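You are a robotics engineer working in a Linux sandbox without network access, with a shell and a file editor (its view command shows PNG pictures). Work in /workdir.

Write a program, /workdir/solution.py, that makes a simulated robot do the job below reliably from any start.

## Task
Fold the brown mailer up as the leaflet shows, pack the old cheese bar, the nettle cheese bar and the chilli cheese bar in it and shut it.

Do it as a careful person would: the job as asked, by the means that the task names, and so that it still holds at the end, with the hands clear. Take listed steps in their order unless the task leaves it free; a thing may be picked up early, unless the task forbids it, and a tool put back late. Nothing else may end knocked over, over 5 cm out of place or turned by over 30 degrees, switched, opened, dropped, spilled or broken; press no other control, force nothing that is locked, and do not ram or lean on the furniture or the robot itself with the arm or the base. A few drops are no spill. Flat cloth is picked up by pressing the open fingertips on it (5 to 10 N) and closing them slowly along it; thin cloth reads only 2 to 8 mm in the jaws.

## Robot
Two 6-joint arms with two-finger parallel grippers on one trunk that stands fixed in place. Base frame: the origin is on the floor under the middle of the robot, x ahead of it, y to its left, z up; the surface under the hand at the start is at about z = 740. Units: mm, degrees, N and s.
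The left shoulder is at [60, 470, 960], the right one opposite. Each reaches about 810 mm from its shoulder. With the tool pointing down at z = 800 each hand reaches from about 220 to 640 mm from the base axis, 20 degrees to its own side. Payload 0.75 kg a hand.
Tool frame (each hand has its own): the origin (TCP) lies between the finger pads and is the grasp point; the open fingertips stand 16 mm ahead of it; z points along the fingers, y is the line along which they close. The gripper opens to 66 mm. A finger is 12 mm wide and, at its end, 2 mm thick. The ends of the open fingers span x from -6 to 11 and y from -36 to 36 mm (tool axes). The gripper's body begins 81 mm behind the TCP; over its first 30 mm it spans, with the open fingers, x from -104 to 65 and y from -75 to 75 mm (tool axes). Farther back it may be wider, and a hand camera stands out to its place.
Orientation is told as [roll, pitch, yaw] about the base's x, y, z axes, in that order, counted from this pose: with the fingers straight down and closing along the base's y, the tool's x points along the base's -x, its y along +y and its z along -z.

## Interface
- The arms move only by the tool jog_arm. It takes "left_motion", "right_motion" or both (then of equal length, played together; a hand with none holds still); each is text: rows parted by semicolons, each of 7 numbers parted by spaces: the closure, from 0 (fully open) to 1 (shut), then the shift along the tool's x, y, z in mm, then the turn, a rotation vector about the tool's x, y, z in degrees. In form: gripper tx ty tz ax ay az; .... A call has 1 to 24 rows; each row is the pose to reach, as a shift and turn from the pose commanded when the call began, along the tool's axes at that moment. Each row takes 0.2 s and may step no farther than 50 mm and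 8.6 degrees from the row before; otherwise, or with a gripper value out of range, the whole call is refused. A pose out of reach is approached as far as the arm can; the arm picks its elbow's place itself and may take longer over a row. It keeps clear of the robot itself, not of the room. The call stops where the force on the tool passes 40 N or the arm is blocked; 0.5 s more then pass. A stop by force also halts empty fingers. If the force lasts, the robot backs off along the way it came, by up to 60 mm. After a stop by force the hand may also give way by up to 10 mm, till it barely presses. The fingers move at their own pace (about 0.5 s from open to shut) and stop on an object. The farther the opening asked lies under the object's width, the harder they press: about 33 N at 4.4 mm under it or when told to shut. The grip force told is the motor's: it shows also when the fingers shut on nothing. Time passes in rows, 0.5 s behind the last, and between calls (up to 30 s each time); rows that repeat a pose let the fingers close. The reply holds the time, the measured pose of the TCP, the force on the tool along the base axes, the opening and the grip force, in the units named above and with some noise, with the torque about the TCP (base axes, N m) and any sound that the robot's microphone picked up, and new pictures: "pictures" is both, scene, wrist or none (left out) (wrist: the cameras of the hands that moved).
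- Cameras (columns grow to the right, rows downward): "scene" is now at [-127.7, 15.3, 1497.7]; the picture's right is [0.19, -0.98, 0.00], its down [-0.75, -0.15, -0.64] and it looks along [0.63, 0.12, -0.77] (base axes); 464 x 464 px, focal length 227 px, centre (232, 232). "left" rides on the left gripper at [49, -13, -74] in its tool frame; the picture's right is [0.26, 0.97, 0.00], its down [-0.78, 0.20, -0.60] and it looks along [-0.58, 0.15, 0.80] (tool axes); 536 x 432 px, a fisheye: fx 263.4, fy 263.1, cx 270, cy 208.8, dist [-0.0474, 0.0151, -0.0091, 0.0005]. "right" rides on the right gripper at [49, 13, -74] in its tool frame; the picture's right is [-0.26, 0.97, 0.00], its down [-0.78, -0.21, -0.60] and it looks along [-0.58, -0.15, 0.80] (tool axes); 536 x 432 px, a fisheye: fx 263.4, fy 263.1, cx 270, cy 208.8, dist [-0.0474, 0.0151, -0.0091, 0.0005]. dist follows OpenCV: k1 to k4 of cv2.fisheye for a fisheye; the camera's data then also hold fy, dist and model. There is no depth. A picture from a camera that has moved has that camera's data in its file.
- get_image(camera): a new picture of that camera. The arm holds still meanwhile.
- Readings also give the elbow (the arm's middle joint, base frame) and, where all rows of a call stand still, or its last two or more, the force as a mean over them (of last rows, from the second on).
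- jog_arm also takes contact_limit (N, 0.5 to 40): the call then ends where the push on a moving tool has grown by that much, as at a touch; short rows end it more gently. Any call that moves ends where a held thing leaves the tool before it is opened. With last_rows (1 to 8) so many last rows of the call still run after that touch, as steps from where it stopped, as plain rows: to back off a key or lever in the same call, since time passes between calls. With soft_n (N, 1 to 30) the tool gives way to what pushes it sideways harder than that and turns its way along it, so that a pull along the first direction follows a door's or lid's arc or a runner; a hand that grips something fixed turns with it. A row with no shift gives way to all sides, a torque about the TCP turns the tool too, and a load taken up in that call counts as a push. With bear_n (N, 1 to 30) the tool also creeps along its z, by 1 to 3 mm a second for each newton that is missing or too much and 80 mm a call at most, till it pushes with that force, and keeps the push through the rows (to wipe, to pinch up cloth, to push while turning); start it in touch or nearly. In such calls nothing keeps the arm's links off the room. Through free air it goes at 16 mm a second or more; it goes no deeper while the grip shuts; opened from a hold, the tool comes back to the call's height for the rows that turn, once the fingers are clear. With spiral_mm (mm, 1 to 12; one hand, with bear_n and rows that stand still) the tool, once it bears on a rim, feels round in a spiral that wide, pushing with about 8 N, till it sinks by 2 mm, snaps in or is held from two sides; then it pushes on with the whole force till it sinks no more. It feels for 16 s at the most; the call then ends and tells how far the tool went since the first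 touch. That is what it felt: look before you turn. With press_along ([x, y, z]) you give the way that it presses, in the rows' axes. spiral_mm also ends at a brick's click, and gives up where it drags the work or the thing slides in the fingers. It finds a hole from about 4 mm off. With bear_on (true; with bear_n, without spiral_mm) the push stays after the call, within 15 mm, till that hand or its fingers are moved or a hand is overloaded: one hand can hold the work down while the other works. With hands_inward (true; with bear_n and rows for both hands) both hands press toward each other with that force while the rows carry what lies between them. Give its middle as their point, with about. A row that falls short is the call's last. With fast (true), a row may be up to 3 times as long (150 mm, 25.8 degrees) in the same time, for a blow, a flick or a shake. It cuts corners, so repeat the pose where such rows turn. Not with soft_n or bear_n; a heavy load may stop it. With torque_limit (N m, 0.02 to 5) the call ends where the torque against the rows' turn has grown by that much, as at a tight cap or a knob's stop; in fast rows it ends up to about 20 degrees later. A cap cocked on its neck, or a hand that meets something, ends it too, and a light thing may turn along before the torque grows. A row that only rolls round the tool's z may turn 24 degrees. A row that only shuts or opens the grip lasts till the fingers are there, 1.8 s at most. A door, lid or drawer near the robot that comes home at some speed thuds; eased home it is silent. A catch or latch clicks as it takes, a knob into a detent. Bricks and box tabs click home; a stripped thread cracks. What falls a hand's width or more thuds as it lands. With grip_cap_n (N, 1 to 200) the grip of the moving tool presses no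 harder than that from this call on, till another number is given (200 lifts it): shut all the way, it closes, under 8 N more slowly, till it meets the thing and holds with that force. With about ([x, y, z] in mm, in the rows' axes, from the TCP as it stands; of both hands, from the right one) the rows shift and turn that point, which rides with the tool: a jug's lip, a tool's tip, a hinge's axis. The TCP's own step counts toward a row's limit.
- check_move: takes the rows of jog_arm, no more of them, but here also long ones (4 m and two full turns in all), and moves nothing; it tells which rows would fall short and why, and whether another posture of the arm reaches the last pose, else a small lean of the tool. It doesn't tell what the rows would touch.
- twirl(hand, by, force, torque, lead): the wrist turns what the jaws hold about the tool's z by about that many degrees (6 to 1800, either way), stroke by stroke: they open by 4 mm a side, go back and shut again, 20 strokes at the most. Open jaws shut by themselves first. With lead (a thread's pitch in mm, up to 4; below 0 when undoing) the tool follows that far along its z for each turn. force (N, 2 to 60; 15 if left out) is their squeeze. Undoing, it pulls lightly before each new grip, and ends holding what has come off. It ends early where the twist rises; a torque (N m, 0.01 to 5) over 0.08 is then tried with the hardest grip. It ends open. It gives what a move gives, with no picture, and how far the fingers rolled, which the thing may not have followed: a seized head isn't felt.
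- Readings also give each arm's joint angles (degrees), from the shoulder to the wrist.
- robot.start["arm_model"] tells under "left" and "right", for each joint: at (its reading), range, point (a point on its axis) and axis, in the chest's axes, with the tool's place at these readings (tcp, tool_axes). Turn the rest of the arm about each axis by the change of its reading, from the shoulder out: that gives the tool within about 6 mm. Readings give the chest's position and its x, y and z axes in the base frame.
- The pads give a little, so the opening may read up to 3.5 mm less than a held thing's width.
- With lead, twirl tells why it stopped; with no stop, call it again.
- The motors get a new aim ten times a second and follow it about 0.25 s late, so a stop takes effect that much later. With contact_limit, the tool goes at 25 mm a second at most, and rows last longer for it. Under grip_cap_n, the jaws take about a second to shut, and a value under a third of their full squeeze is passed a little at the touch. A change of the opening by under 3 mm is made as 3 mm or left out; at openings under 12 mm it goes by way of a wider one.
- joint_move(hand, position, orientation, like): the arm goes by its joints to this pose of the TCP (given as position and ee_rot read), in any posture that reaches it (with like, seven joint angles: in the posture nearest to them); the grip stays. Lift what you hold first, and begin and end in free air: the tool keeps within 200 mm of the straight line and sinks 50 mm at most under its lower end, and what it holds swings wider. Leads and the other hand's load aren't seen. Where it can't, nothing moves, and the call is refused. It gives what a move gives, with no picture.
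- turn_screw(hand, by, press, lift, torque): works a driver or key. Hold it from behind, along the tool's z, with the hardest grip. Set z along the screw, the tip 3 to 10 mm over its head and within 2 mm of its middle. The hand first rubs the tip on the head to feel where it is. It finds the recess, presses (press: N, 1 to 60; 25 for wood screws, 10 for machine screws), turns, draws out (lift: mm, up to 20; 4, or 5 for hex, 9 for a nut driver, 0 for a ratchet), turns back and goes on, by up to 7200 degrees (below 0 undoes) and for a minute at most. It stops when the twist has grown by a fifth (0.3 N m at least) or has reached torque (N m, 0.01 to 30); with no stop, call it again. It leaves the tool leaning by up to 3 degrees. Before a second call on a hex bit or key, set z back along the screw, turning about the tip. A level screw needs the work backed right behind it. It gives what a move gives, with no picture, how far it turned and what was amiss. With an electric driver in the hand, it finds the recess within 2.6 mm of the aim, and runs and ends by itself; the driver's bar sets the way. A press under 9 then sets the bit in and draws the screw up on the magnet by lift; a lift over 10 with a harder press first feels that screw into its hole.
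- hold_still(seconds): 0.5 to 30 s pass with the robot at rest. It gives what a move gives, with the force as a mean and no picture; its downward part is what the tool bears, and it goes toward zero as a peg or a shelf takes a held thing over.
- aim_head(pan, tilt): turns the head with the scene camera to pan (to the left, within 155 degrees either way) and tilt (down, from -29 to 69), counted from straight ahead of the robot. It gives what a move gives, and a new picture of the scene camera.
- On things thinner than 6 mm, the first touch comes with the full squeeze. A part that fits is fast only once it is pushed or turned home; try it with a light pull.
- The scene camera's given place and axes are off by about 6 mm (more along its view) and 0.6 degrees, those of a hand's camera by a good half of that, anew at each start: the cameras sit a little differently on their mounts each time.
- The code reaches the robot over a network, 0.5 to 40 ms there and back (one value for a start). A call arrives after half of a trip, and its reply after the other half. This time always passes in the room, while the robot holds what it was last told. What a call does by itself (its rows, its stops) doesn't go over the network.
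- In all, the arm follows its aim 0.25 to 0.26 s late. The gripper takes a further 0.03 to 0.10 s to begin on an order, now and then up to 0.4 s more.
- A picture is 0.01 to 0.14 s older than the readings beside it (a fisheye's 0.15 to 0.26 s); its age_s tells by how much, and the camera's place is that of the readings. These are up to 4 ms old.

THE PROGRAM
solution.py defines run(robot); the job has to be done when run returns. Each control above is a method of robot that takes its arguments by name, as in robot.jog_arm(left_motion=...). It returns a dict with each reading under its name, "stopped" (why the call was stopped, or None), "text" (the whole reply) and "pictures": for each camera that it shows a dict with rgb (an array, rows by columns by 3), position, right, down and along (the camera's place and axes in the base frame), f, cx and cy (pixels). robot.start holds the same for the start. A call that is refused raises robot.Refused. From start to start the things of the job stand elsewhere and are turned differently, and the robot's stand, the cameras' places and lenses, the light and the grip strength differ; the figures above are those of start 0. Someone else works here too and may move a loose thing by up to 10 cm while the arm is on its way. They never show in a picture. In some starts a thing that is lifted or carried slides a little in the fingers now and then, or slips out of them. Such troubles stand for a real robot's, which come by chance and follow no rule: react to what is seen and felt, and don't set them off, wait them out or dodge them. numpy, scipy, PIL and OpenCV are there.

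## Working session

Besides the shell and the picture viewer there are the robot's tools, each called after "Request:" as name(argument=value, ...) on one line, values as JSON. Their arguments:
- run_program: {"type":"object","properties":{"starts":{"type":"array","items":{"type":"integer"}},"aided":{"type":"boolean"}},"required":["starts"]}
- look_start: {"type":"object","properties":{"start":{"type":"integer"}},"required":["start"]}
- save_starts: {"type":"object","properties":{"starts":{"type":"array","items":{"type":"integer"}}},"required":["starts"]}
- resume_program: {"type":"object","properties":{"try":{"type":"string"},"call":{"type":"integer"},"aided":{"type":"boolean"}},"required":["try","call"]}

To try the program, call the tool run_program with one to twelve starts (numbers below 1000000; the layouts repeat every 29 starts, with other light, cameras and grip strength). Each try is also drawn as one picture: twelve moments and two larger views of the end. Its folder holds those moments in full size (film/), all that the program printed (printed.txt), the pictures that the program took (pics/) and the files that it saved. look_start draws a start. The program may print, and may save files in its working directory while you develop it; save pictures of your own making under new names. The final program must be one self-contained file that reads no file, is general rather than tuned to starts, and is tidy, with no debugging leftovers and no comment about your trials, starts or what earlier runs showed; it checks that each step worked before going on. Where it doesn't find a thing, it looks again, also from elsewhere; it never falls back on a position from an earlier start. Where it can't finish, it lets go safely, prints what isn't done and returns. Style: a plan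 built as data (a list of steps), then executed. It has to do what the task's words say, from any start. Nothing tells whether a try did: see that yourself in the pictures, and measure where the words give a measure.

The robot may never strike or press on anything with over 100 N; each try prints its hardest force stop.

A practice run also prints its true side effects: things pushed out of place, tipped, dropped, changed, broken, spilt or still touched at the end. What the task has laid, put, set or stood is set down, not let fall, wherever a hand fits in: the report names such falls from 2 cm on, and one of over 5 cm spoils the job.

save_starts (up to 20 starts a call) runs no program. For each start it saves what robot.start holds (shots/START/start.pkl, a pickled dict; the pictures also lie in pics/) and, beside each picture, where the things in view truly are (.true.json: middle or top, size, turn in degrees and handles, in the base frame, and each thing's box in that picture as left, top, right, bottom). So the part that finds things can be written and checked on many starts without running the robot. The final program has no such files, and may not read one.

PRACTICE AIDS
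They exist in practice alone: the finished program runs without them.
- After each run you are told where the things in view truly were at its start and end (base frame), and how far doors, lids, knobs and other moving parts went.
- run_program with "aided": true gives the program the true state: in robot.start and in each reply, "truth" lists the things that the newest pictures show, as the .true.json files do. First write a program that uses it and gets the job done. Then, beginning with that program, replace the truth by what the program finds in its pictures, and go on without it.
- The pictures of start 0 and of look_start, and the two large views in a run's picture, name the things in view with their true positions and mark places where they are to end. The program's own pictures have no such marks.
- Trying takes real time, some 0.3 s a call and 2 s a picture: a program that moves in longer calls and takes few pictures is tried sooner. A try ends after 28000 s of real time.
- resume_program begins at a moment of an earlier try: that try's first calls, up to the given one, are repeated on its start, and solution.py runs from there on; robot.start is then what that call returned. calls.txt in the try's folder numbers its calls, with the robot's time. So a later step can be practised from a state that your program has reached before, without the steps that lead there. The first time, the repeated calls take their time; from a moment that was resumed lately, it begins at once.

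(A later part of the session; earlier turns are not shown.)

```bash
cd /workdir; echo 1019; sed -n '/roll the left side wall in lead/,$p' runs/117_start1019/log.txt | head -34; echo; echo 1021; head -32 runs/117_start1021/log.txt; echo; echo 1022; sed -n '/roll the left side wall in lead/,$p' runs/117_start1022/log.txt | head -50
```

```text
1019
== 725 roll the left side wall in lead -1
738 pinch -8,166,4 e-1,3,-0 F-5,7,29 op61 click, click
747 lifted -8,166,4 e-0,3,0 F-6,10,29 op59 Lfe=89 Li=33 Lt=2
762 LOOK 367,-4,7 d0.1,0.5,0.1 m0.94/1151 Lfe=82(87) Lbe=82(86) Li=16
776 hold -8,-42,4 e2,1,-0 F5,6,18 op0 Li=14 Lt=0 M361,-4 y7 z741 t0
786 bent -25,88,52 e1,-0,0 F-4,5,13 op32 Lbe=89 Li=32 Lo=88 Lt=99 M361,-6 y7 z741 t0
   shut (89.6,79.4,88.3) foot 83.9,3.4 op15.7 ff22 F [ 4. -7. -2.]
roll the left side wall in: the fingers do not hold a rolled wall
826 LOOK 355,44,12 d63.7,39.1,-22.6 m0.06/1058 Lfe=81(87) Lbe=82(86) Lo=97(51) Lt=109(57) Li=129(43)
843 LOOK 364,78,-178 d73.0,72.6,-213.1 m0.10/1299 Lfe=82(87) Lo=49 Lt=18(57) Li=11(43)
861 LOOK 364,78,-179 d72.7,72.5,-213.6 m0.11/1265 Lfe=82(87) Lo=49 Lt=20(57) Li=7(43)
roll the left side wall in: the mailer cannot be made out
== 876 roll the left side wall in lead -1
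roll the left side wall in: the right hand cannot reach
roll the left side wall in: the left hand cannot reach
903 LOOK 364,78,-179 d72.1,72.9,-213.9 m0.10/1188 Lfe=82(87) Lo=49 Lt=18(57) Li=23(43)
921 LOOK 363,78,-178 d71.8,72.6,-213.5 m0.10/1190 Lfe=82(87) Lo=48(51) Lt=19(57) Li=21(43)
940 LOOK 364,77,-179 d72.4,72.3,-213.8 m0.10/1181 Lfe=82(87) Lo=50 Lt=22(57) Li=18(43)
roll the left side wall in: the mailer cannot be made out
== 955 roll the left side wall in lead -1
roll the left side wall in: the right hand cannot reach
roll the left side wall in: the left hand cannot reach
982 LOOK 363,78,-179 d71.7,72.8,-214.1 m0.10/1166 Lfe=82(87) Lo=50 Lt=19(57) Li=24(43)
1000 LOOK 365,78,-178 d73.1,72.7,-212.7 m0.09/1341 Lfe=82(87) Lo=45(51) Lt=11(57) Li=11(43)
1018 LOOK 364,78,-178 d72.6,72.7,-213.5 m0.10/1195 Lfe=82(87) Lo=48(51) Lt=20(57) Li=20(43)
roll the left side wall in: the mailer cannot be made out
== 1033 roll the left side wall in lead -1
roll the left side wall in: the right hand cannot reach
roll the left side wall in: the left hand cannot reach
1060 LOOK 362,78,-180 d70.4,72.8,-214.8 m0.08/1186 Lfe=82(87) Lo=51 Lt=17(57) Li=18(43)
1078 LOOK 364,78,-178 d72.9,73.1,-213.1 m0.11/1310 Lfe=82(87) Lo=48(51) Lt=21(57) Li=8(43)
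1096 LOOK 363,78,-178 d72.0,72.6,-213.5 m0.09/1221 Lfe=82(87) Lo=49 Lt=19(57) Li=22(43)
roll the left side wall in: the mailer cannot be made out
== 1111 roll the left side wall in lead -1

1021
== 0 find the things and learn where the hands are lead 1
    old 0.69 [453.7 390.4  54. ]
    nettle 0.59 [672.7 164.3 118. ]
    chilli 0.63 [ 592.1 -270.1  124. ]
found [388.    2.8  31.2] leaflet [ 655.  -145.5  740. ] [ 778.3  200.  1020. ]
calibrated 1.0 [8, 8]
head 0.98 [-1.2 -1.1 -0.3] [-0.   0.4 -0.6]
== 83 lay the blank out lead 1
    old 0.69 [447.7 380.   54. ]
    nettle 0.60 [661.2 154.2 118. ]
    chilli 0.64 [ 579.1 -277.6  124. ]
99 LOOK 379,-3,31 d0.0,0.0,0.0 m0.96/1149 
    old left 0 4 0.84 [448.5 379.4  54. ] [ 3.4 -0.3  0. ]
112 grip 0,0,6 e0,0,-0 F2,-2,3 op46 M378,-1 y32 z741 t0
118 down 0,0,5 e0,0,-0 F-0,0,6 op46
   moved old [440.  480.   31.3]
133 LOOK 379,-3,31 d-0.0,-0.1,-0.0 m0.97/1155 
lay the blank out: there is no way to get at the nettle bar
150 LOOK 379,-3,31 d-0.1,-0.2,-0.0 m0.96/1143 
== 150 lay the blank out lead 1
    old 0.68 [440.9 479.7  32. ]
    nettle 0.59 [661.2 154.2 118. ]
    chilli 0.64 [ 579.1 -277.6  124. ]
168 LOOK 379,-3,31 d0.1,-0.2,0.0 m0.96/1146 
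lay the blank out: there is no way to get at the nettle bar
186 LOOK 379,-3,31 d0.0,-0.1,-0.0 m0.95/1155 
== 186 lay the blank out lead 1
    old 0.67 [440.9 479.7  32. ]
    nettle 0.60 [661.2 154.2 118. ]
    chilli 0.64 [ 579.1 -277.6  124. ]
204 LOOK 379,-3,31 d0.1,-0.1,0.0 m0.96/1147 
lay the blank out: there is no way to get at the nettle bar

1022
== 704 roll the left side wall in lead 1
718 pinch -8,166,4 e0,1,-0 F-2,1,27 op60 click, click
727 lifted -8,166,4 e0,0,-0 F-5,3,29 op59 Lfe=87 Li=33 Lt=2
744 LOOK 370,10,-6 d-0.5,-0.3,0.3 m0.94/1124 Lbe=82(86) Li=15
758 hold -8,-42,3 e-0,2,-0 F1,-1,28 op0 Li=14 Lt=0
768 bent -25,88,52 e1,-2,1 F-7,4,16 op31 Lbe=90 Lfe=90 Li=30 Lo=90 Lt=100
   shut (90.3,72.9,107.2) foot 96.9,2.6 op8.5 ff28 F [ 5. -8. -3.]
   rocked (90.4,79.6,100.8) foot 97.0,1.8 op13.7 ff29 F [-6. 10. 23.]
roll the left side wall in: stopped in row 2 (left hand): the force on the tool passed its limit at 40 N (the readings are from after the stop); the commanded pose is now the measured one
808 LOOK 374,-0,-4 d-0.4,-1.3,-0.2 m0.92/1164 Lbe=82(90) Lo=89 Lt=59(80) Li=128(100)
== 808 roll the left side wall in lead 1
   shut (90.3,79.8,100.5) foot 96.9,1.8 op8.5 ff27 F [-2.  4.  2.]
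   rocked (90.4,81.7,98.8) foot 97.1,1.5 op16.0 ff29 F [-4.  9. 17.]
   light (90.4,81.8,98.6) foot 97.0,1.5 op20.0 ff4 F [ 3. -2. 11.]
   open (89.6,82.0,97.3) foot 95.8,1.6 op66.0 ff0 F [ 5. -6. -1.]
837 LOOK 365,-1,-3 d-0.5,-1.0,0.5 m0.91/1218 Lfe=82(90) Lbe=83(90) Lo=88 Lt=55(82) Li=132(97)
847 ridge -24,97,63 e-1,0,-0 F2,-2,26 op0 Li=92 Lt=87 M368,-1 y-3 z742 t0 b=89 f=89
   pressed (89.5,87.8,91.5) foot 95.8,0.9 op0.0 ff21 F [ 6. -4. -3.]
861 LOOK 364,0,-3 d-0.2,-0.8,-0.5 m0.92/1164 Lfe=83(90) Lbe=83(90) Lt=56(88) Li=130(92)
== 861 roll the left side wall in lead 1
   shut (90.3,87.4,93.1) foot 97.0,0.9 op8.6 ff27 F [-3.  3.  2.]
   rocked (90.4,88.8,91.7) foot 97.0,0.7 op15.1 ff29 F [-5. 12. 20.]
   light (90.4,88.5,91.9) foot 96.9,0.7 op17.9 ff4 F [-5. 12. 25.]
   open (89.5,88.0,91.3) foot 95.8,0.9 op65.7 ff0 F [ 4. -6. -1.]
889 LOOK 355,-2,-1 d0.0,-1.0,-0.3 m0.90/1218 Lfe=83(90) Lbe=83(90) Lo=88 Lt=61(88) Li=126(91)
899 ridge -24,97,63 e-1,0,-0 F1,-0,28 op0 M358,-2 y-1 z743 t1
   pressed (89.5,89.0,90.3) foot 95.8,0.8 op0.0 ff23 F [ 6. -5. -2.]
913 LOOK 355,-1,-1 d0.0,-0.7,-0.2 m0.93/1151 Lfe=83(90) Lbe=83(90) Lt=60(89) Li=127(90)
== 913 roll the left side wall in lead 1
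945 LOOK 380,2,-1 d-0.3,-0.9,0.4 m0.92/1198 Lfe=83(90) Lbe=83(90) Lt=59(89) Li=127(90)
   shut (90.3,88.6,91.9) foot 97.0,0.7 op8.5 ff27 F [-2.  3.  4.]
   rocked (90.4,90.1,90.5) foot 97.1,0.5 op15.0 ff30 F [-6. 11. 20.]
   light (90.4,90.0,90.5) foot 97.0,0.6 op18.1 ff4 F [-2.  5. 21.]
   open (89.5,89.3,90.0) foot 95.8,0.8 op65.7 ff0 F [ 3. -6. -1.]
973 LOOK 371,-0,0 d-0.3,-1.0,0.3 m0.91/1198 Lbe=83(90) Lo=88 Lt=61(89) Li=126(90)
983 ridge -24,97,63 e-1,1,-0 F4,-3,28 op0 Li=90 Lt=89 M374,0 y0 z744 t1
   pressed (89.5,89.6,89.7) foot 95.8,0.7 op0.0 ff23 F [ 6. -5. -2.]
997 LOOK 370,3,0 d-0.4,-1.4,0.3 m0.90/1177 Lfe=83(90) Lbe=83(90) Lt=60(90) Li=126(90)
== 997 roll the left side wall in lead 1
   shut (90.3,89.1,91.4) foot 97.0,0.7 op8.5 ff27 F [-4.  5.  3.]
   rocked (90.4,90.6,89.9) foot 97.0,0.5 op16.6 ff29 F [-4. 11. 17.]
   light (90.4,90.6,89.8) foot 96.9,0.5 op20.7 ff4 F [2. 0. 9.]
   open (89.5,89.7,89.6) foot 95.8,0.7 op66.0 ff0 F [ 5. -7. -1.]
1026 LOOK 362,3,1 d-0.4,-0.5,-0.5 m0.89/1241 Lbe=83(90) Lo=88 Lt=58(90) Li=129(90)
1035 ridge -24,97,63 e-1,-1,-0 F2,-4,30 op0 M365,2 y2 z742 t0
   pressed (89.5,90.2,89.1) foot 95.8,0.6 op0.0 ff22 F [ 6. -5. -2.]
1049 LOOK 361,5,2 d-0.5,-1.2,-0.4 m0.91/1184 Lfe=83(90) Lbe=83(90) Lt=59(90) Li=129(89)
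not done: roll the left side wall in; pack the old cheese bar; pack the nettle cheese bar; pack the chilli cheese bar; bend the lid's left wing and its tuck; bend the lid's right wing and its tuck; bend the tuck square; tuck the lid in; press the lid home
```

```bash
cd /workdir && for f in runs/117_*; do grep -E "^   (shut|rocked|light|open|pressed) \(" $f/log.txt | sed -E 's/^ +(.)[a-z]* \([0-9.]+,([0-9.]+),[0-9.]+\) foot [0-9.,]+ op([0-9.]+) ff([0-9]+).*/\1\2\/\4/' | tr '\n' ' ' | sed "s#^#$(basename $f | cut -c10-) #"; echo; done; grep -E "^[a-z' ]+: " runs/117_*/log.txt | grep -v "not done" | cut -c15-170 | uniq -c
```

```text
1012 s70.4/26 r79.9/26 l79.9/3 o80.0/0 p87.1/19 s73.3/25 r79.8/25 l79.8/2 o80.0/0 p93.1/20 
1013 s70.3/15 r81.0/33 l80.9/5 o81.0/0 p89.0/25 s73.0/27 r81.2/33 l81.1/4 o81.1/0 p87.8/26 
1014 s71.6/13 r80.0/33 l80.0/5 o80.2/0 p87.9/26 s73.7/18 r80.2/32 l80.2/4 o80.2/0 p89.3/25 
1015 s69.8/21 r80.4/28 l80.4/4 o80.4/0 p87.7/21 s73.2/28 r80.2/28 l80.1/4 o80.3/0 p87.9/22 
1016 s69.9/33 r81.6/33 l81.7/5 o81.8/0 p89.0/26 s73.5/33 r80.7/33 l80.6/4 o80.6/0 p91.9/26 
1017 s69.5/33 r80.0/33 l79.9/4 o80.0/0 p88.5/26 s74.0/26 r80.1/33 l80.0/5 o80.2/0 p89.6/26 
1018 s68.5/18 r79.8/33 l79.8/4 o79.9/0 p90.0/26 s74.9/21 r80.3/33 l80.2/5 o80.4/0 p88.1/25 
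1019 s69.4/17 r80.2/33 l80.1/4 o80.3/0 p88.6/27 s79.4/22 
1020 s70.1/23 r80.0/23 l79.9/3 o80.1/0 p88.2/18 s73.3/23 r79.8/23 l79.7/3 o79.9/0 p89.0/18 

1022 s70.0/28 r80.2/29 l80.1/3 o80.2/0 p88.4/22 s72.9/28 r79.6/29 s79.8/27 r81.7/29 l81.8/4 o82.0/0 p87.8/21 s87.4/27 r88.8/29 l88.5/4 o88.0/0 p89.0/23 s88.6/27 r90.1/30 l90.0/4 o89.3/0 p89.6/23 s89.1/27 r90.6/29 l90.6/4 o89.7/0 p90.2/22 
1023 s70.0/18 r79.9/33 l79.8/4 o80.0/0 p88.8/25 s74.8/33 r80.1/32 l80.0/4 o80.1/0 p93.9/26 
      1 1012/log.txt:fold the left ears in: stopped in row 14 (right hand): the force on the tool passed its limit at 40 N (the readings are from after the stop); t
      1 1015/log.txt:pack the chilli cheese bar: the fingers missed the chilli bar
      1 1019/log.txt:roll the left side wall in: the fingers do not hold a rolled wall
      1 1019/log.txt:roll the left side wall in: the mailer cannot be made out
      1 1019/log.txt:roll the left side wall in: the right hand cannot reach
      1 1019/log.txt:roll the left side wall in: the left hand cannot reach
      1 1019/log.txt:roll the left side wall in: the mailer cannot be made out
      1 1019/log.txt:roll the left side wall in: the right hand cannot reach
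      1 1019/log.txt:roll the left side wall in: the left hand cannot reach
      1 1019/log.txt:roll the left side wall in: the mailer cannot be made out
      1 1019/log.txt:roll the left side wall in: the right hand cannot reach
      1 1019/log.txt:roll the left side wall in: the left hand cannot reach
      1 1019/log.txt:roll the left side wall in: the mailer cannot be made out
      1 1019/log.txt:roll the left side wall in: the right hand cannot reach
      1 1019/log.txt:roll the left side wall in: the left hand cannot reach
      1 1019/log.txt:roll the left side wall in: the mailer cannot be made out
      4 1021/log.txt:lay the blank out: there is no way to get at the nettle bar
      1 1022/log.txt:roll the left side wall in: stopped in row 2 (left hand): the force on the tool passed its limit at 40 N (the readings are from after the stop)
```

```bash
cd /workdir; ls; cat src/e_fold.py
```

```text
arm0.py
b.sh
build.sh
caldata.py
clr.py
dry.py
dry2.py
dry3.py
dry4.py
e1.py
e2.py
final.py
kin.py
m2.py
mont.py
pics
res.py
runs
shots
showlog.py
solution.py
src
start0
sub.py
t1.py
t_box.py
t_cal.py
t_cal2.py
t_cal3.py
t_exp.py
t_exp2.py
t_fing.py
t_k.py
t_k2.py
t_k3.py
t_lay.py
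t_outline.py
t_ov.py
t_ov2.py
t_tips.py
t_track.py
tmp
vfit.py
vis.py
vt.py
# ---------------------------------------------------------------- folding

BENCH = vec(383, 10, 0)     # where the box is made up
TOUCH_HEIGHT = CARD - 0.7   # of a fingertip that presses on the flat card


def ready(rig, hand, turn, then=(), x=-30):
    """Turn a hand the way it is needed, out on its own side where there is room for that."""
    rig.jump(hand, Way(at=(x, 270 if hand is rig.near else -270, 120), turn=turn, finger=0), then)


def hold_floor(rig, near=(), x=-8, y=-42, turn=leaning(-110, 19, 180), gap=0, force=24):
    """Press the floor panel on the table with the far hand, while the near one goes through some way points."""
    spot = vec(x, y, CARD)
    ready(rig, rig.far, rot(0, 0, -25) @ turn)
    rig.move(near, [Way(at=spot + (-12, -30, 90), turn=turn, gap=gap, speed=150), Way(at=spot + (0, 0, 9), speed=120), Way(at=spot, speed=25)])
    rig.press(rig.far, force)
    say(rig, 'hold', rig.far)
    if rig.tip(rig.far)[2] > CARD + 9:
        raise Trouble('the holding fingers did not get down on the floor panel')


def let_floor_go():
    """The way points on which the holding hand leaves the floor panel."""
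    return [Way(push=(0, 0, 0)), Way(by=(0, -4, 15)), Way(by=(-12, -26, 75), speed=150),
            Way(at=(-30, -270, 120), turn=leaning(-110, 16, 155), speed=150)]


def pinch_up(rig, flap, crease, toward, yaw, length, angle, grip=13, back=0, least=8):
    """Bend a flat flap up a little: one finger presses by its crease, the other takes its edge along."""
    def raised():
        return on(flap, rig.angles, *vec(*crease) + length * vec(cos(toward), sin(toward)), 0)[2] > least

    spot = vec(*crease, CARD) - 3.5 * vec(cos(toward), sin(toward), 0)
    finger = -1 if cos(yaw + 90 - toward) > 0 else 1
    level, tipped = (leaning(toward, lean) @ DOWN @ leaning(180, back, yaw) for lean in (2, -angle))
    for _ in range(3):
        if raised():
            return
        ready(rig, rig.near, level, [Way(at=spot, turn=tipped, finger=finger)])
        rig.move([Way(at=spot + (0, 0, 75), finger=finger, gap=OPEN, speed=150), Way(at=spot + (0, 0, 25), turn=level, speed=120),
                  Way(at=spot + (0, 0, 6)), Way(at=spot, speed=20)])
        rig.press(rig.near, 11 + grip)
        rig.move([Way(gap=length + 1, grip=length - 9), Way()], grip_cap_n=grip)
        say(rig, 'pinch')
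        rig.move([Way(turn=tipped, time=angle / 9)])
        if rig.opening(rig.near) > length - 7:
            rig.expect({flap: angle / 2})
            rig.wait(4)
        say(rig, 'lifted')
        rig.move([Way(), Way(push=(0, 0, -6), time=0.4)], grip_cap_n=2)
        rig.move([Way(gap=OPEN, time=0.4), Way(push=(0, 0, 0), time=0.4), Way(by=(0, 0, 25))], grip_cap_n=200)
        rig.move([Way(by=(0, 40, 70), speed=150)])
        look(rig)
    if not raised():
        raise Trouble('a flap would not come up')


def ear_grip(wall, ear, slant):
    """Tool axes with the pads flat on the left back ear and the fingers slanting toward its lower edge."""
    turn = folded({'back': wall, ('back ear', 1): ear})['back ear', 1][0]
    return turn @ aimed(vec(-sin(slant), -cos(slant), 0), vec(-cos(slant), sin(slant), 0))


def on_ear(wall, ear, z=CARD / 2):
    """The spot at which the left back ear is gripped."""
    return on(('back ear', 1), {'back': wall, ('back ear', 1): ear}, 87, 126, z)


def slide_route(start, goal):
    """The places that the blank passes through; it is drawn away from the leaflet before it is turned."""
    corner = vec(min(start[0], goal[0]), *start[1:])
    steps = 2 + int(abs(goal[2] - start[2]) / 12)
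    return [start] + [corner] * bool(start[0] - corner[0] > 15) + list(np.linspace(corner, goal, steps)[1:])


def slide(rig, goal, x, y, yaw, gauge=False):
    """Drag the mailer over the table with a fingertip on a flat flap of each side; the touch can gauge the fingertips' true height."""
    route, ways = slide_route(rig.scene.place, goal), {}
    rig.use((0, 0, 0), 1)
    for side, hand in rig.hands.items():
        spots = [placed(vec(x, side * y, CARD), place) - rig.origin for place in route]
        ways[side] = [Way(at=spots[0] + (0, 0, 8), gap=0, time=0.8), Way(at=spots[0], time=0.4), Way(push=(0, 0, -13), time=0.4)]
        for here, there, shift in zip(route, route[1:], np.diff(spots, axis=0)):
            ways[side] += [Way(push=8 * shift / max(np.linalg.norm(shift), 10) + (0, 0, -13), time=0.4),
                           Way(by=shift, speed=500, time=0.6 + np.abs((there - here) * (1, 1, 2)).max() / 40)]
        ways[side] += [Way(time=0.4), Way(push=(0, 0, 0), time=0.6), Way(by=(0, side * 30, 70), gap=OPEN, time=0.6)]
        rig.jump(hand, Way(at=spots[0] + (0, side * 20, 70), turn=leaning(side * 115, 25, side * yaw), finger=0), ways[side])
    rig.move(ways[1][:3] + [Way()], ways[-1][:3] + [Way()])
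    if gauge:
        for hand in rig.hands.values():
            hand.drop = np.clip(hand.drop + rig.tip(hand)[2] - TOUCH_HEIGHT, -2, 6)
    print('   drop', [round(hand.drop, 1) for hand in rig.hands.values()])
    rig.move(ways[1][3:], ways[-1][3:])
    rig.scene.place = goal
    say(rig, 'slid')


def raise_back(rig):
    """Grip the back ear and swing the back wall up with it; once the lid is off the table, move the blank farther out."""
    def roll(wall, ear, press, **more):
        return Way(at=on_ear(wall, ear), turn=ear_grip(wall, ear, slant), finger=0, push=(0, 0, -press), **more)

    if rig.angles['back'] < 25 and not within_reach(rig):
        lay_out(rig)
        laid_out(rig)
    slant, goal, holding = 40, BENCH * (1, rig.side, 1), leaning(-90, 30, 90)
    x = np.clip(279 - rig.scene.place[0], -20, -4)      # keeps the holding hand off the robot's base
    clamp = [Way(gap=CARD, grip=0, time=1.2), Way()]
    over = [roll(100, -5, 0), roll(120, -7, 2), roll(135, -13, 5), roll(149, -22, 10)]
    if rig.angles['back'] < 25:
        pinch_up(rig, ('back ear', 1), (87, EAR_Y), 90, 0, 55, 34, grip=8)
        up = [roll(25, 36, 0), roll(50, 12, 2), roll(72, -12, 3), roll(76, -5, 2)]
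        grip = [Way(at=(96, 168, 12)), Way(at=(96, 162, 3), speed=40), Way(at=(94, 114, 3), speed=50),
                Way(at=on_ear(0, 48, -0.5), turn=ear_grip(0, 48, slant))]
        start = Way(at=(96, 175, 60), turn=ear_grip(0, 40, 0), finger=1)
    else:
        up = [roll(76, -5, 2)]
        grip = [Way(gap=46, time=0.6), Way(), roll(rig.angles['back'], rig.angles['back ear', 1], 0)]
        start = Way(at=grip[-1].at - 60 * grip[-1].turn[:, 2], turn=grip[-1].turn, finger=0)
    rig.jump(rig.near, start, grip + up + [roll(149, -22, 0, place=goal)])
    hold_floor(rig, grip[:2], x, 0, holding, 36, 18)
    rig.expect({'back': 84, ('back ear', 1): 5})
    rig.move(grip[2:] + clamp)
    say(rig, 'clamped')
    if not 0.5 < rig.opening(rig.near) < 8:
        raise Trouble('the fingers missed the ear')
    rig.move(up)
    say(rig, 'up')
    shift = rig.axes.T @ vec(*goal[:2] - rig.origin[:2], 0)
    rig.move([Way(time=0.6), roll(76, -5, 2, place=goal, time=2.4), Way(time=0.6)],
             [Way(push=9 * shift / max(np.linalg.norm(shift), 15) + (0, 0, -11), time=0.6),
              Way(at=(x, 0, CARD), turn=holding, place=goal, time=2.4), Way(push=(0, 0, -10), time=0.6)])
    rig.scene.place = goal
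    rig.use(goal, rig.side)
    say(rig, 'moved')
    rig.move(far=let_floor_go())
    rig.move(over)
    rig.wait(9)
    say(rig, 'dwell')
    rig.move([roll(130, -10, 0), roll(110, 0, 0), roll(93, 5, 0)])
    rig.move([Way(gap=30, time=1.0), Way(by=-60 * ear_grip(90, 0, slant)[:, 2]), Way(by=(0, 40, 50))])
    say(rig, 'off')


def raise_front(rig):
    """Hook a finger under the front wall and sweep it up, well past upright since it springs back."""
    def hook(wall, force=0, off=0):
        turn = rot(-min(25, wall / 3), 0, 0) @ leaning(180, 12, 87)
        edge = on('front', {'front': wall}, -119, 35, -off) + np.interp(wall, (45, 74), (16, 11)) * turn[:, 2]
        face = on('front', {'front': wall}, -WALL_X - 49, 35, -off)
        return Way(at=edge if wall < 75 else face, turn=turn, finger=1, gap=np.interp(wall, (75, 120), (OPEN, 45)),
                   push=force * vec(sin(wall), 0, cos(wall)) + (np.interp(wall, (12, 20, 45, 70), (0, 5, 5, 0)), 0, 0), speed=40)

    pinch_up(rig, 'front', (-WALL_X, 35), 180, 90, 60, 27, least=6)
    angle = rig.angles['front']
    start = hook(angle)
    under = start.at if angle > 25 else vec(start.at[0], 35, 2.5)
    sweep = [hook(wall, wall / 24) for wall in (20, 30, 45, 60, 74, 90, 105, 120, 135, 146) if wall > angle + 3]
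    rig.jump(rig.near, Way(at=under + (-12, 0, 55), turn=start.turn, finger=1), sweep)
    hold_floor(rig, [Way(at=under + (-12, 0, 25)), Way(at=under + (-9, 0, 0), speed=40)], 28, -36, leaning(-149, 22, 180))
    rig.expect({'front': 85, ('front ear', 1): -11, ('front ear', -1): -11})
    rig.move([Way(at=under, speed=25)] + sweep)
    say(rig, 'over')
    rig.wait(9)
    rig.move([hook(wall, (wall - 85) / 12) for wall in (130, 115, 100, 85)] + [hook(85, 0, 10)])
    rig.move([Way(by=(-10, 20, 60)), Way(by=(0, 120, 30), speed=150)], let_floor_go())
    say(rig, 'off')


# The wrist's azimuth, lean and yaw and the spot on the ear, each at the start and at the end of a sweep.
EAR_POKES = {'back': ((98, 114), (48, 51), (91, 120), (26, 26), (43, 43)),
             'front': ((86, 70), (33, 31), (76, 76), (28, 28), (39, 39))}


def fold_ear(rig, wall, over):
    """Push an ear round with the shut fingers."""
    def poke(angle, force=0, off=3):
        toward, lean, yaw, out, along = (np.interp(angle, (30, 150), pair) for pair in EAR_POKES[wall])
        angles = {**rig.angles, ear: angle}
        spot = on(ear, angles, (WALL_X + out) * (1 if wall == 'back' else -1), EAR_Y + along, -off)
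        return Way(at=spot, turn=leaning(toward, lean, yaw), finger=0, gap=0, speed=60, push=force * folded(angles)[ear][0][:, 2])

    ear = wall + ' ear', 1
    start = poke(min(rig.angles[ear], 70), off=30)
    sweep = [poke(angle, angle / 70) for angle in np.linspace(0, over, 9) if angle > min(rig.angles[ear], 70) - 10]
    ready(rig, rig.near, start.turn, sweep, x=start.at[0])
    rig.expect({ear: 86})
    rig.move([Way(at=start.at + (0, 40, 30), gap=0, speed=150), start] + sweep)
    say(rig, 'over')
    rig.wait(8)
    rig.move([poke(angle) for angle in (130, 110, 90, 72)] + [Way(by=(0, 80, 75), speed=120)])
    say(rig, 'off')


def fold_ears(rig):
    """Fold the near ears in; the flank of the holding finger keeps the front wall from tipping inward."""
    hold_floor(rig, x=-26)
    for wall, over in (('back', 146), ('front', 142)):
        if rig.angles[wall + ' ear', 1] < 72:
            fold_ear(rig, wall, over)
    rig.move(far=let_floor_go())


def stand_walls(rig):
    """Push the front and back walls upright from outside, since folding the ears leaves them leaning."""
    front = [Way(at=(-92, 135, 75), finger=0, gap=0, speed=150), Way(at=(-92, 78, 47), speed=120), Way(at=(-70, 78, 47), speed=50),
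             Way(time=0.6), Way(at=(-82, 78, 47), speed=20), Way(at=(-90, 140, 85), speed=150)]
    back = [Way(at=(-20, 190, 100), speed=150), Way(at=(115, 170, 90), turn=leaning(85, 50, 90), speed=150),
            Way(at=(115, 114, 80), speed=120), Way(at=(57, 114, 84), speed=50), Way(time=0.6), Way(at=(85, 114, 82), speed=25),
            Way(at=(85, 190, 110), speed=150)]
    ready(rig, rig.near, leaning(85, 46, 90), front + back)
    hold_floor(rig)
    rig.expect({'front': 85, 'back': 85})
    rig.move(front)
    say(rig, 'front')
    rig.move(back)
    say(rig, 'back')
    rig.move(far=let_floor_go())


SIDE_X = -25        # where along a side wall the fingers work
ASTRIDE = leaning(90, -3) @ rot(0, -17, 0)


def side_angles(outer, top, inner):
    return {('outer', 1): outer, ('top', 1): top, ('inner', 1): inner}


def straddle(lean, y, z, press, clear=-0.5, drag=-1.5):
    """The way point with one fingertip on the inner wall and the other one behind the outer wall."""
    skew, back = np.interp(lean, (0, 12, 22, 32, 50), (0, 15, 24, 24, 6)), np.interp(lean, (0, 12, 22, 32), (17, 21, 16, 0))
    turn = leaning(90, lean) @ rot(0, 0, -skew) @ rot(0, -back, 0)
    gap = (OUTER_Y + CARD / 2 + clear + 5 * abs(turn[1, 0]) - y) / turn[1, 1]
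    return Way(at=(SIDE_X, y, z), turn=turn, finger=-1, gap=gap, push=(0, drag, -press), speed=40, time=0.6)


def curl_side(rig, then):
    """Hook the shut fingers under the flat side flap and sweep it up till its inner wall leans over the ears."""
    def hook(angles, lean, yaw, overlap, force, gap=0):
        slope = max(sum(angles), 100 - lean)
        edge = on(('inner', 1), side_angles(*angles), np.interp(yaw, (0, 90), (SIDE_X, -12)), 227.6, 0)
        return Way(at=edge - overlap * vec(0, cos(slope), sin(slope)) + (2 + yaw / 30) * vec(0, cos(lean), -sin(lean)),
                   turn=leaning(90, lean, yaw), finger=-1, gap=gap, push=(0, -force, 0), speed=50)

    pinch_up(rig, ('inner', 1), (-8, INNER_Y), 90, 180, 58.5, 30, back=5)
    start = hook((0, 0, 13), 40, 90, 5, 0)
    curl = [Way(at=(*start.at[:2] - (0, 2), 5.3), speed=25),
            hook((5, 3, 20), 40, 90, 16, 3), hook((12, 11, 30), 40, 90, 19, 3), hook((28, 10, 27), 42, 90, 22, 2),
            hook((48, 9, 26), 46, 60, 26, 2), hook((68, 8, 24), 50, 20, 36, 2), hook((84, 7, 24), 52, 0, 48, 2, 30),
            straddle(52, 96, 73, 2, 4)]
    rig.jump(rig.near, Way(at=start.at + (0, 40, 70), turn=start.turn, finger=0), curl + then)
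    hold_floor(rig, [Way(at=start.at + (0, 14, 20), gap=0), Way(at=(*start.at[:2] + (0, 10), 5.3), speed=40)])
    return curl


def lift_side(rig, then):
    """Stand up the outer wall of a side that has been rolled before and has sprung back."""
    def behind(outer, off):
        spot = on(('outer', 1), {('outer', 1): outer}, SIDE_X, OUTER_Y + np.interp(outer, (50, 86), (36, 48)), -off)
        return Way(at=spot, turn=then[0].turn, finger=1, gap=OPEN, speed=40)

    outer = min(rig.angles['outer', 1], 86)
    lift = [behind(angle, 0) for angle in np.linspace(outer, 86, 4)]
    start = behind(outer, 12)
    rig.jump(rig.near, Way(at=start.at + (0, 50, 40), turn=start.turn, finger=1), lift + then)
    hold_floor(rig, [Way(gap=OPEN, time=0.6), start])
    return lift


def roll_side(rig):
    """Stand a side's outer wall up, and roll its inner wall over the ears and down."""
    bend = [straddle(52, 90, 69, 6, 4), straddle(52, 94, 66, 6, 4, 1),        # easing the outer wall back lets the ears follow it
            straddle(52, 91, 60, 8, 3, 0), straddle(52, 88, 52, 8, 2, 0)]
    down = [straddle(40, 78, 42, 4), straddle(25, 74, 30, 3), straddle(10, 72, 20, 2), straddle(-3, 73, 19, 1)]
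    if not side_stands(rig):
        raising = (lift_side if rig.angles['outer', 1] > 35 else curl_side)(rig, bend + down)
        rig.expect(side_angles(90, 80, 100))
        rig.move(raising + bend)
        say(rig, 'bent', keep=True)
        rig.wait(3)
        rig.move(far=let_floor_go())
        rig.move(down)
    else:
        rig.jump(rig.near, Way(at=(SIDE_X - 17, 100, 90), turn=ASTRIDE, finger=0))
        rig.move([Way(gap=30, time=0.6), Way(at=(SIDE_X, 100.3, 21))])
    rig.sounds.clear()
    sink_tabs(rig)
    look(rig)
    if side_stands(rig):
        press_ridge(rig)


def sink_tabs(rig):
    """With the fingers astride a rolled wall: squeeze its tabs over their slots, then rock and slide the hand to draw them in."""
    def rocked(lean, press, down=0):
        gap = (9.3 + 40 * sin(lean)) / cos(lean)
        return Way(at=(SIDE_X, 95.5, 61 - 40 * cos(lean) - gap * sin(lean) - down), turn=leaning(90, -lean) @ rot(0, -17, 0),
                   finger=-1, gap=gap - 2, grip=0, push=(0, 0, -press), time=0.6)

    rig.move([Way(at=(SIDE_X, 100.3, 21), turn=ASTRIDE, finger=0, gap=9, grip=0, push=(0, 0, 0), time=1.4), Way()], grip_cap_n=200)
    foot(rig, 'shut')
    if not 5 < rig.opening(rig.near) < 14:
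        raise Trouble('the fingers do not hold a rolled wall')
    rig.move([rocked(7, 6), rocked(14, 10), rocked(20, 10), Way()])
    foot(rig, 'rocked')
    rig.move([Way(time=0.6), rocked(20, 9, 5), Way(time=0.6)], grip_cap_n=3)
    foot(rig, 'light')
    rig.move([Way(by=(0, 0, 4), finger=0, gap=36, push=(0, 0, 0), time=0.6), Way(at=(SIDE_X, 100.3, 21), turn=ASTRIDE, gap=OPEN, time=0.8),
              Way(time=0.4), Way(by=(-17, 0, 85)), Way(by=(0, 100, 30), speed=150)], grip_cap_n=200)
    foot(rig, 'open')
    rig.expect(side_angles(90, 80, 100))


def press_ridge(rig):
    """Press a rolled wall down with the shut fingers till its tabs click home."""
    ridge = vec(-24, 97, 63)
    rig.jump(rig.near, Way(at=ridge + (0, 30, 55), turn=leaning(90, 4, 90), finger=0), [Way(at=ridge)])
    rig.move([Way(gap=0, time=0.8), Way(at=ridge + (0, 0, 12)), Way(at=ridge, speed=25)])
    rig.press(rig.near, 25)
    say(rig, 'ridge', keep=True)
    rig.move([Way(time=0.4), Way(push=(0, 0, 0), time=0.5), Way(by=(0, 0, 25)), Way(by=(0, 120, 40), speed=150)])
    foot(rig, 'pressed')
    if any('click' in sound for sound in rig.sounds):
        rig.fix({('top', 1): 87, ('inner', 1): 92, ('front ear', 1): 90, ('back ear', 1): 90})


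def side_stands(rig):
    return abs(rig.angles['outer', 1] - 90) < 9


def side_holds(rig):
    """Whether the tabs have clicked and the side wall stands by itself."""
    look(rig)
    holds = rig.flap(('inner', 1)) in rig.scene.fixed and side_stands(rig)
    if holds:
        rig.fix({('outer', 1): 89.5, 'front': 89, 'back': 89.5})
    return holds
```

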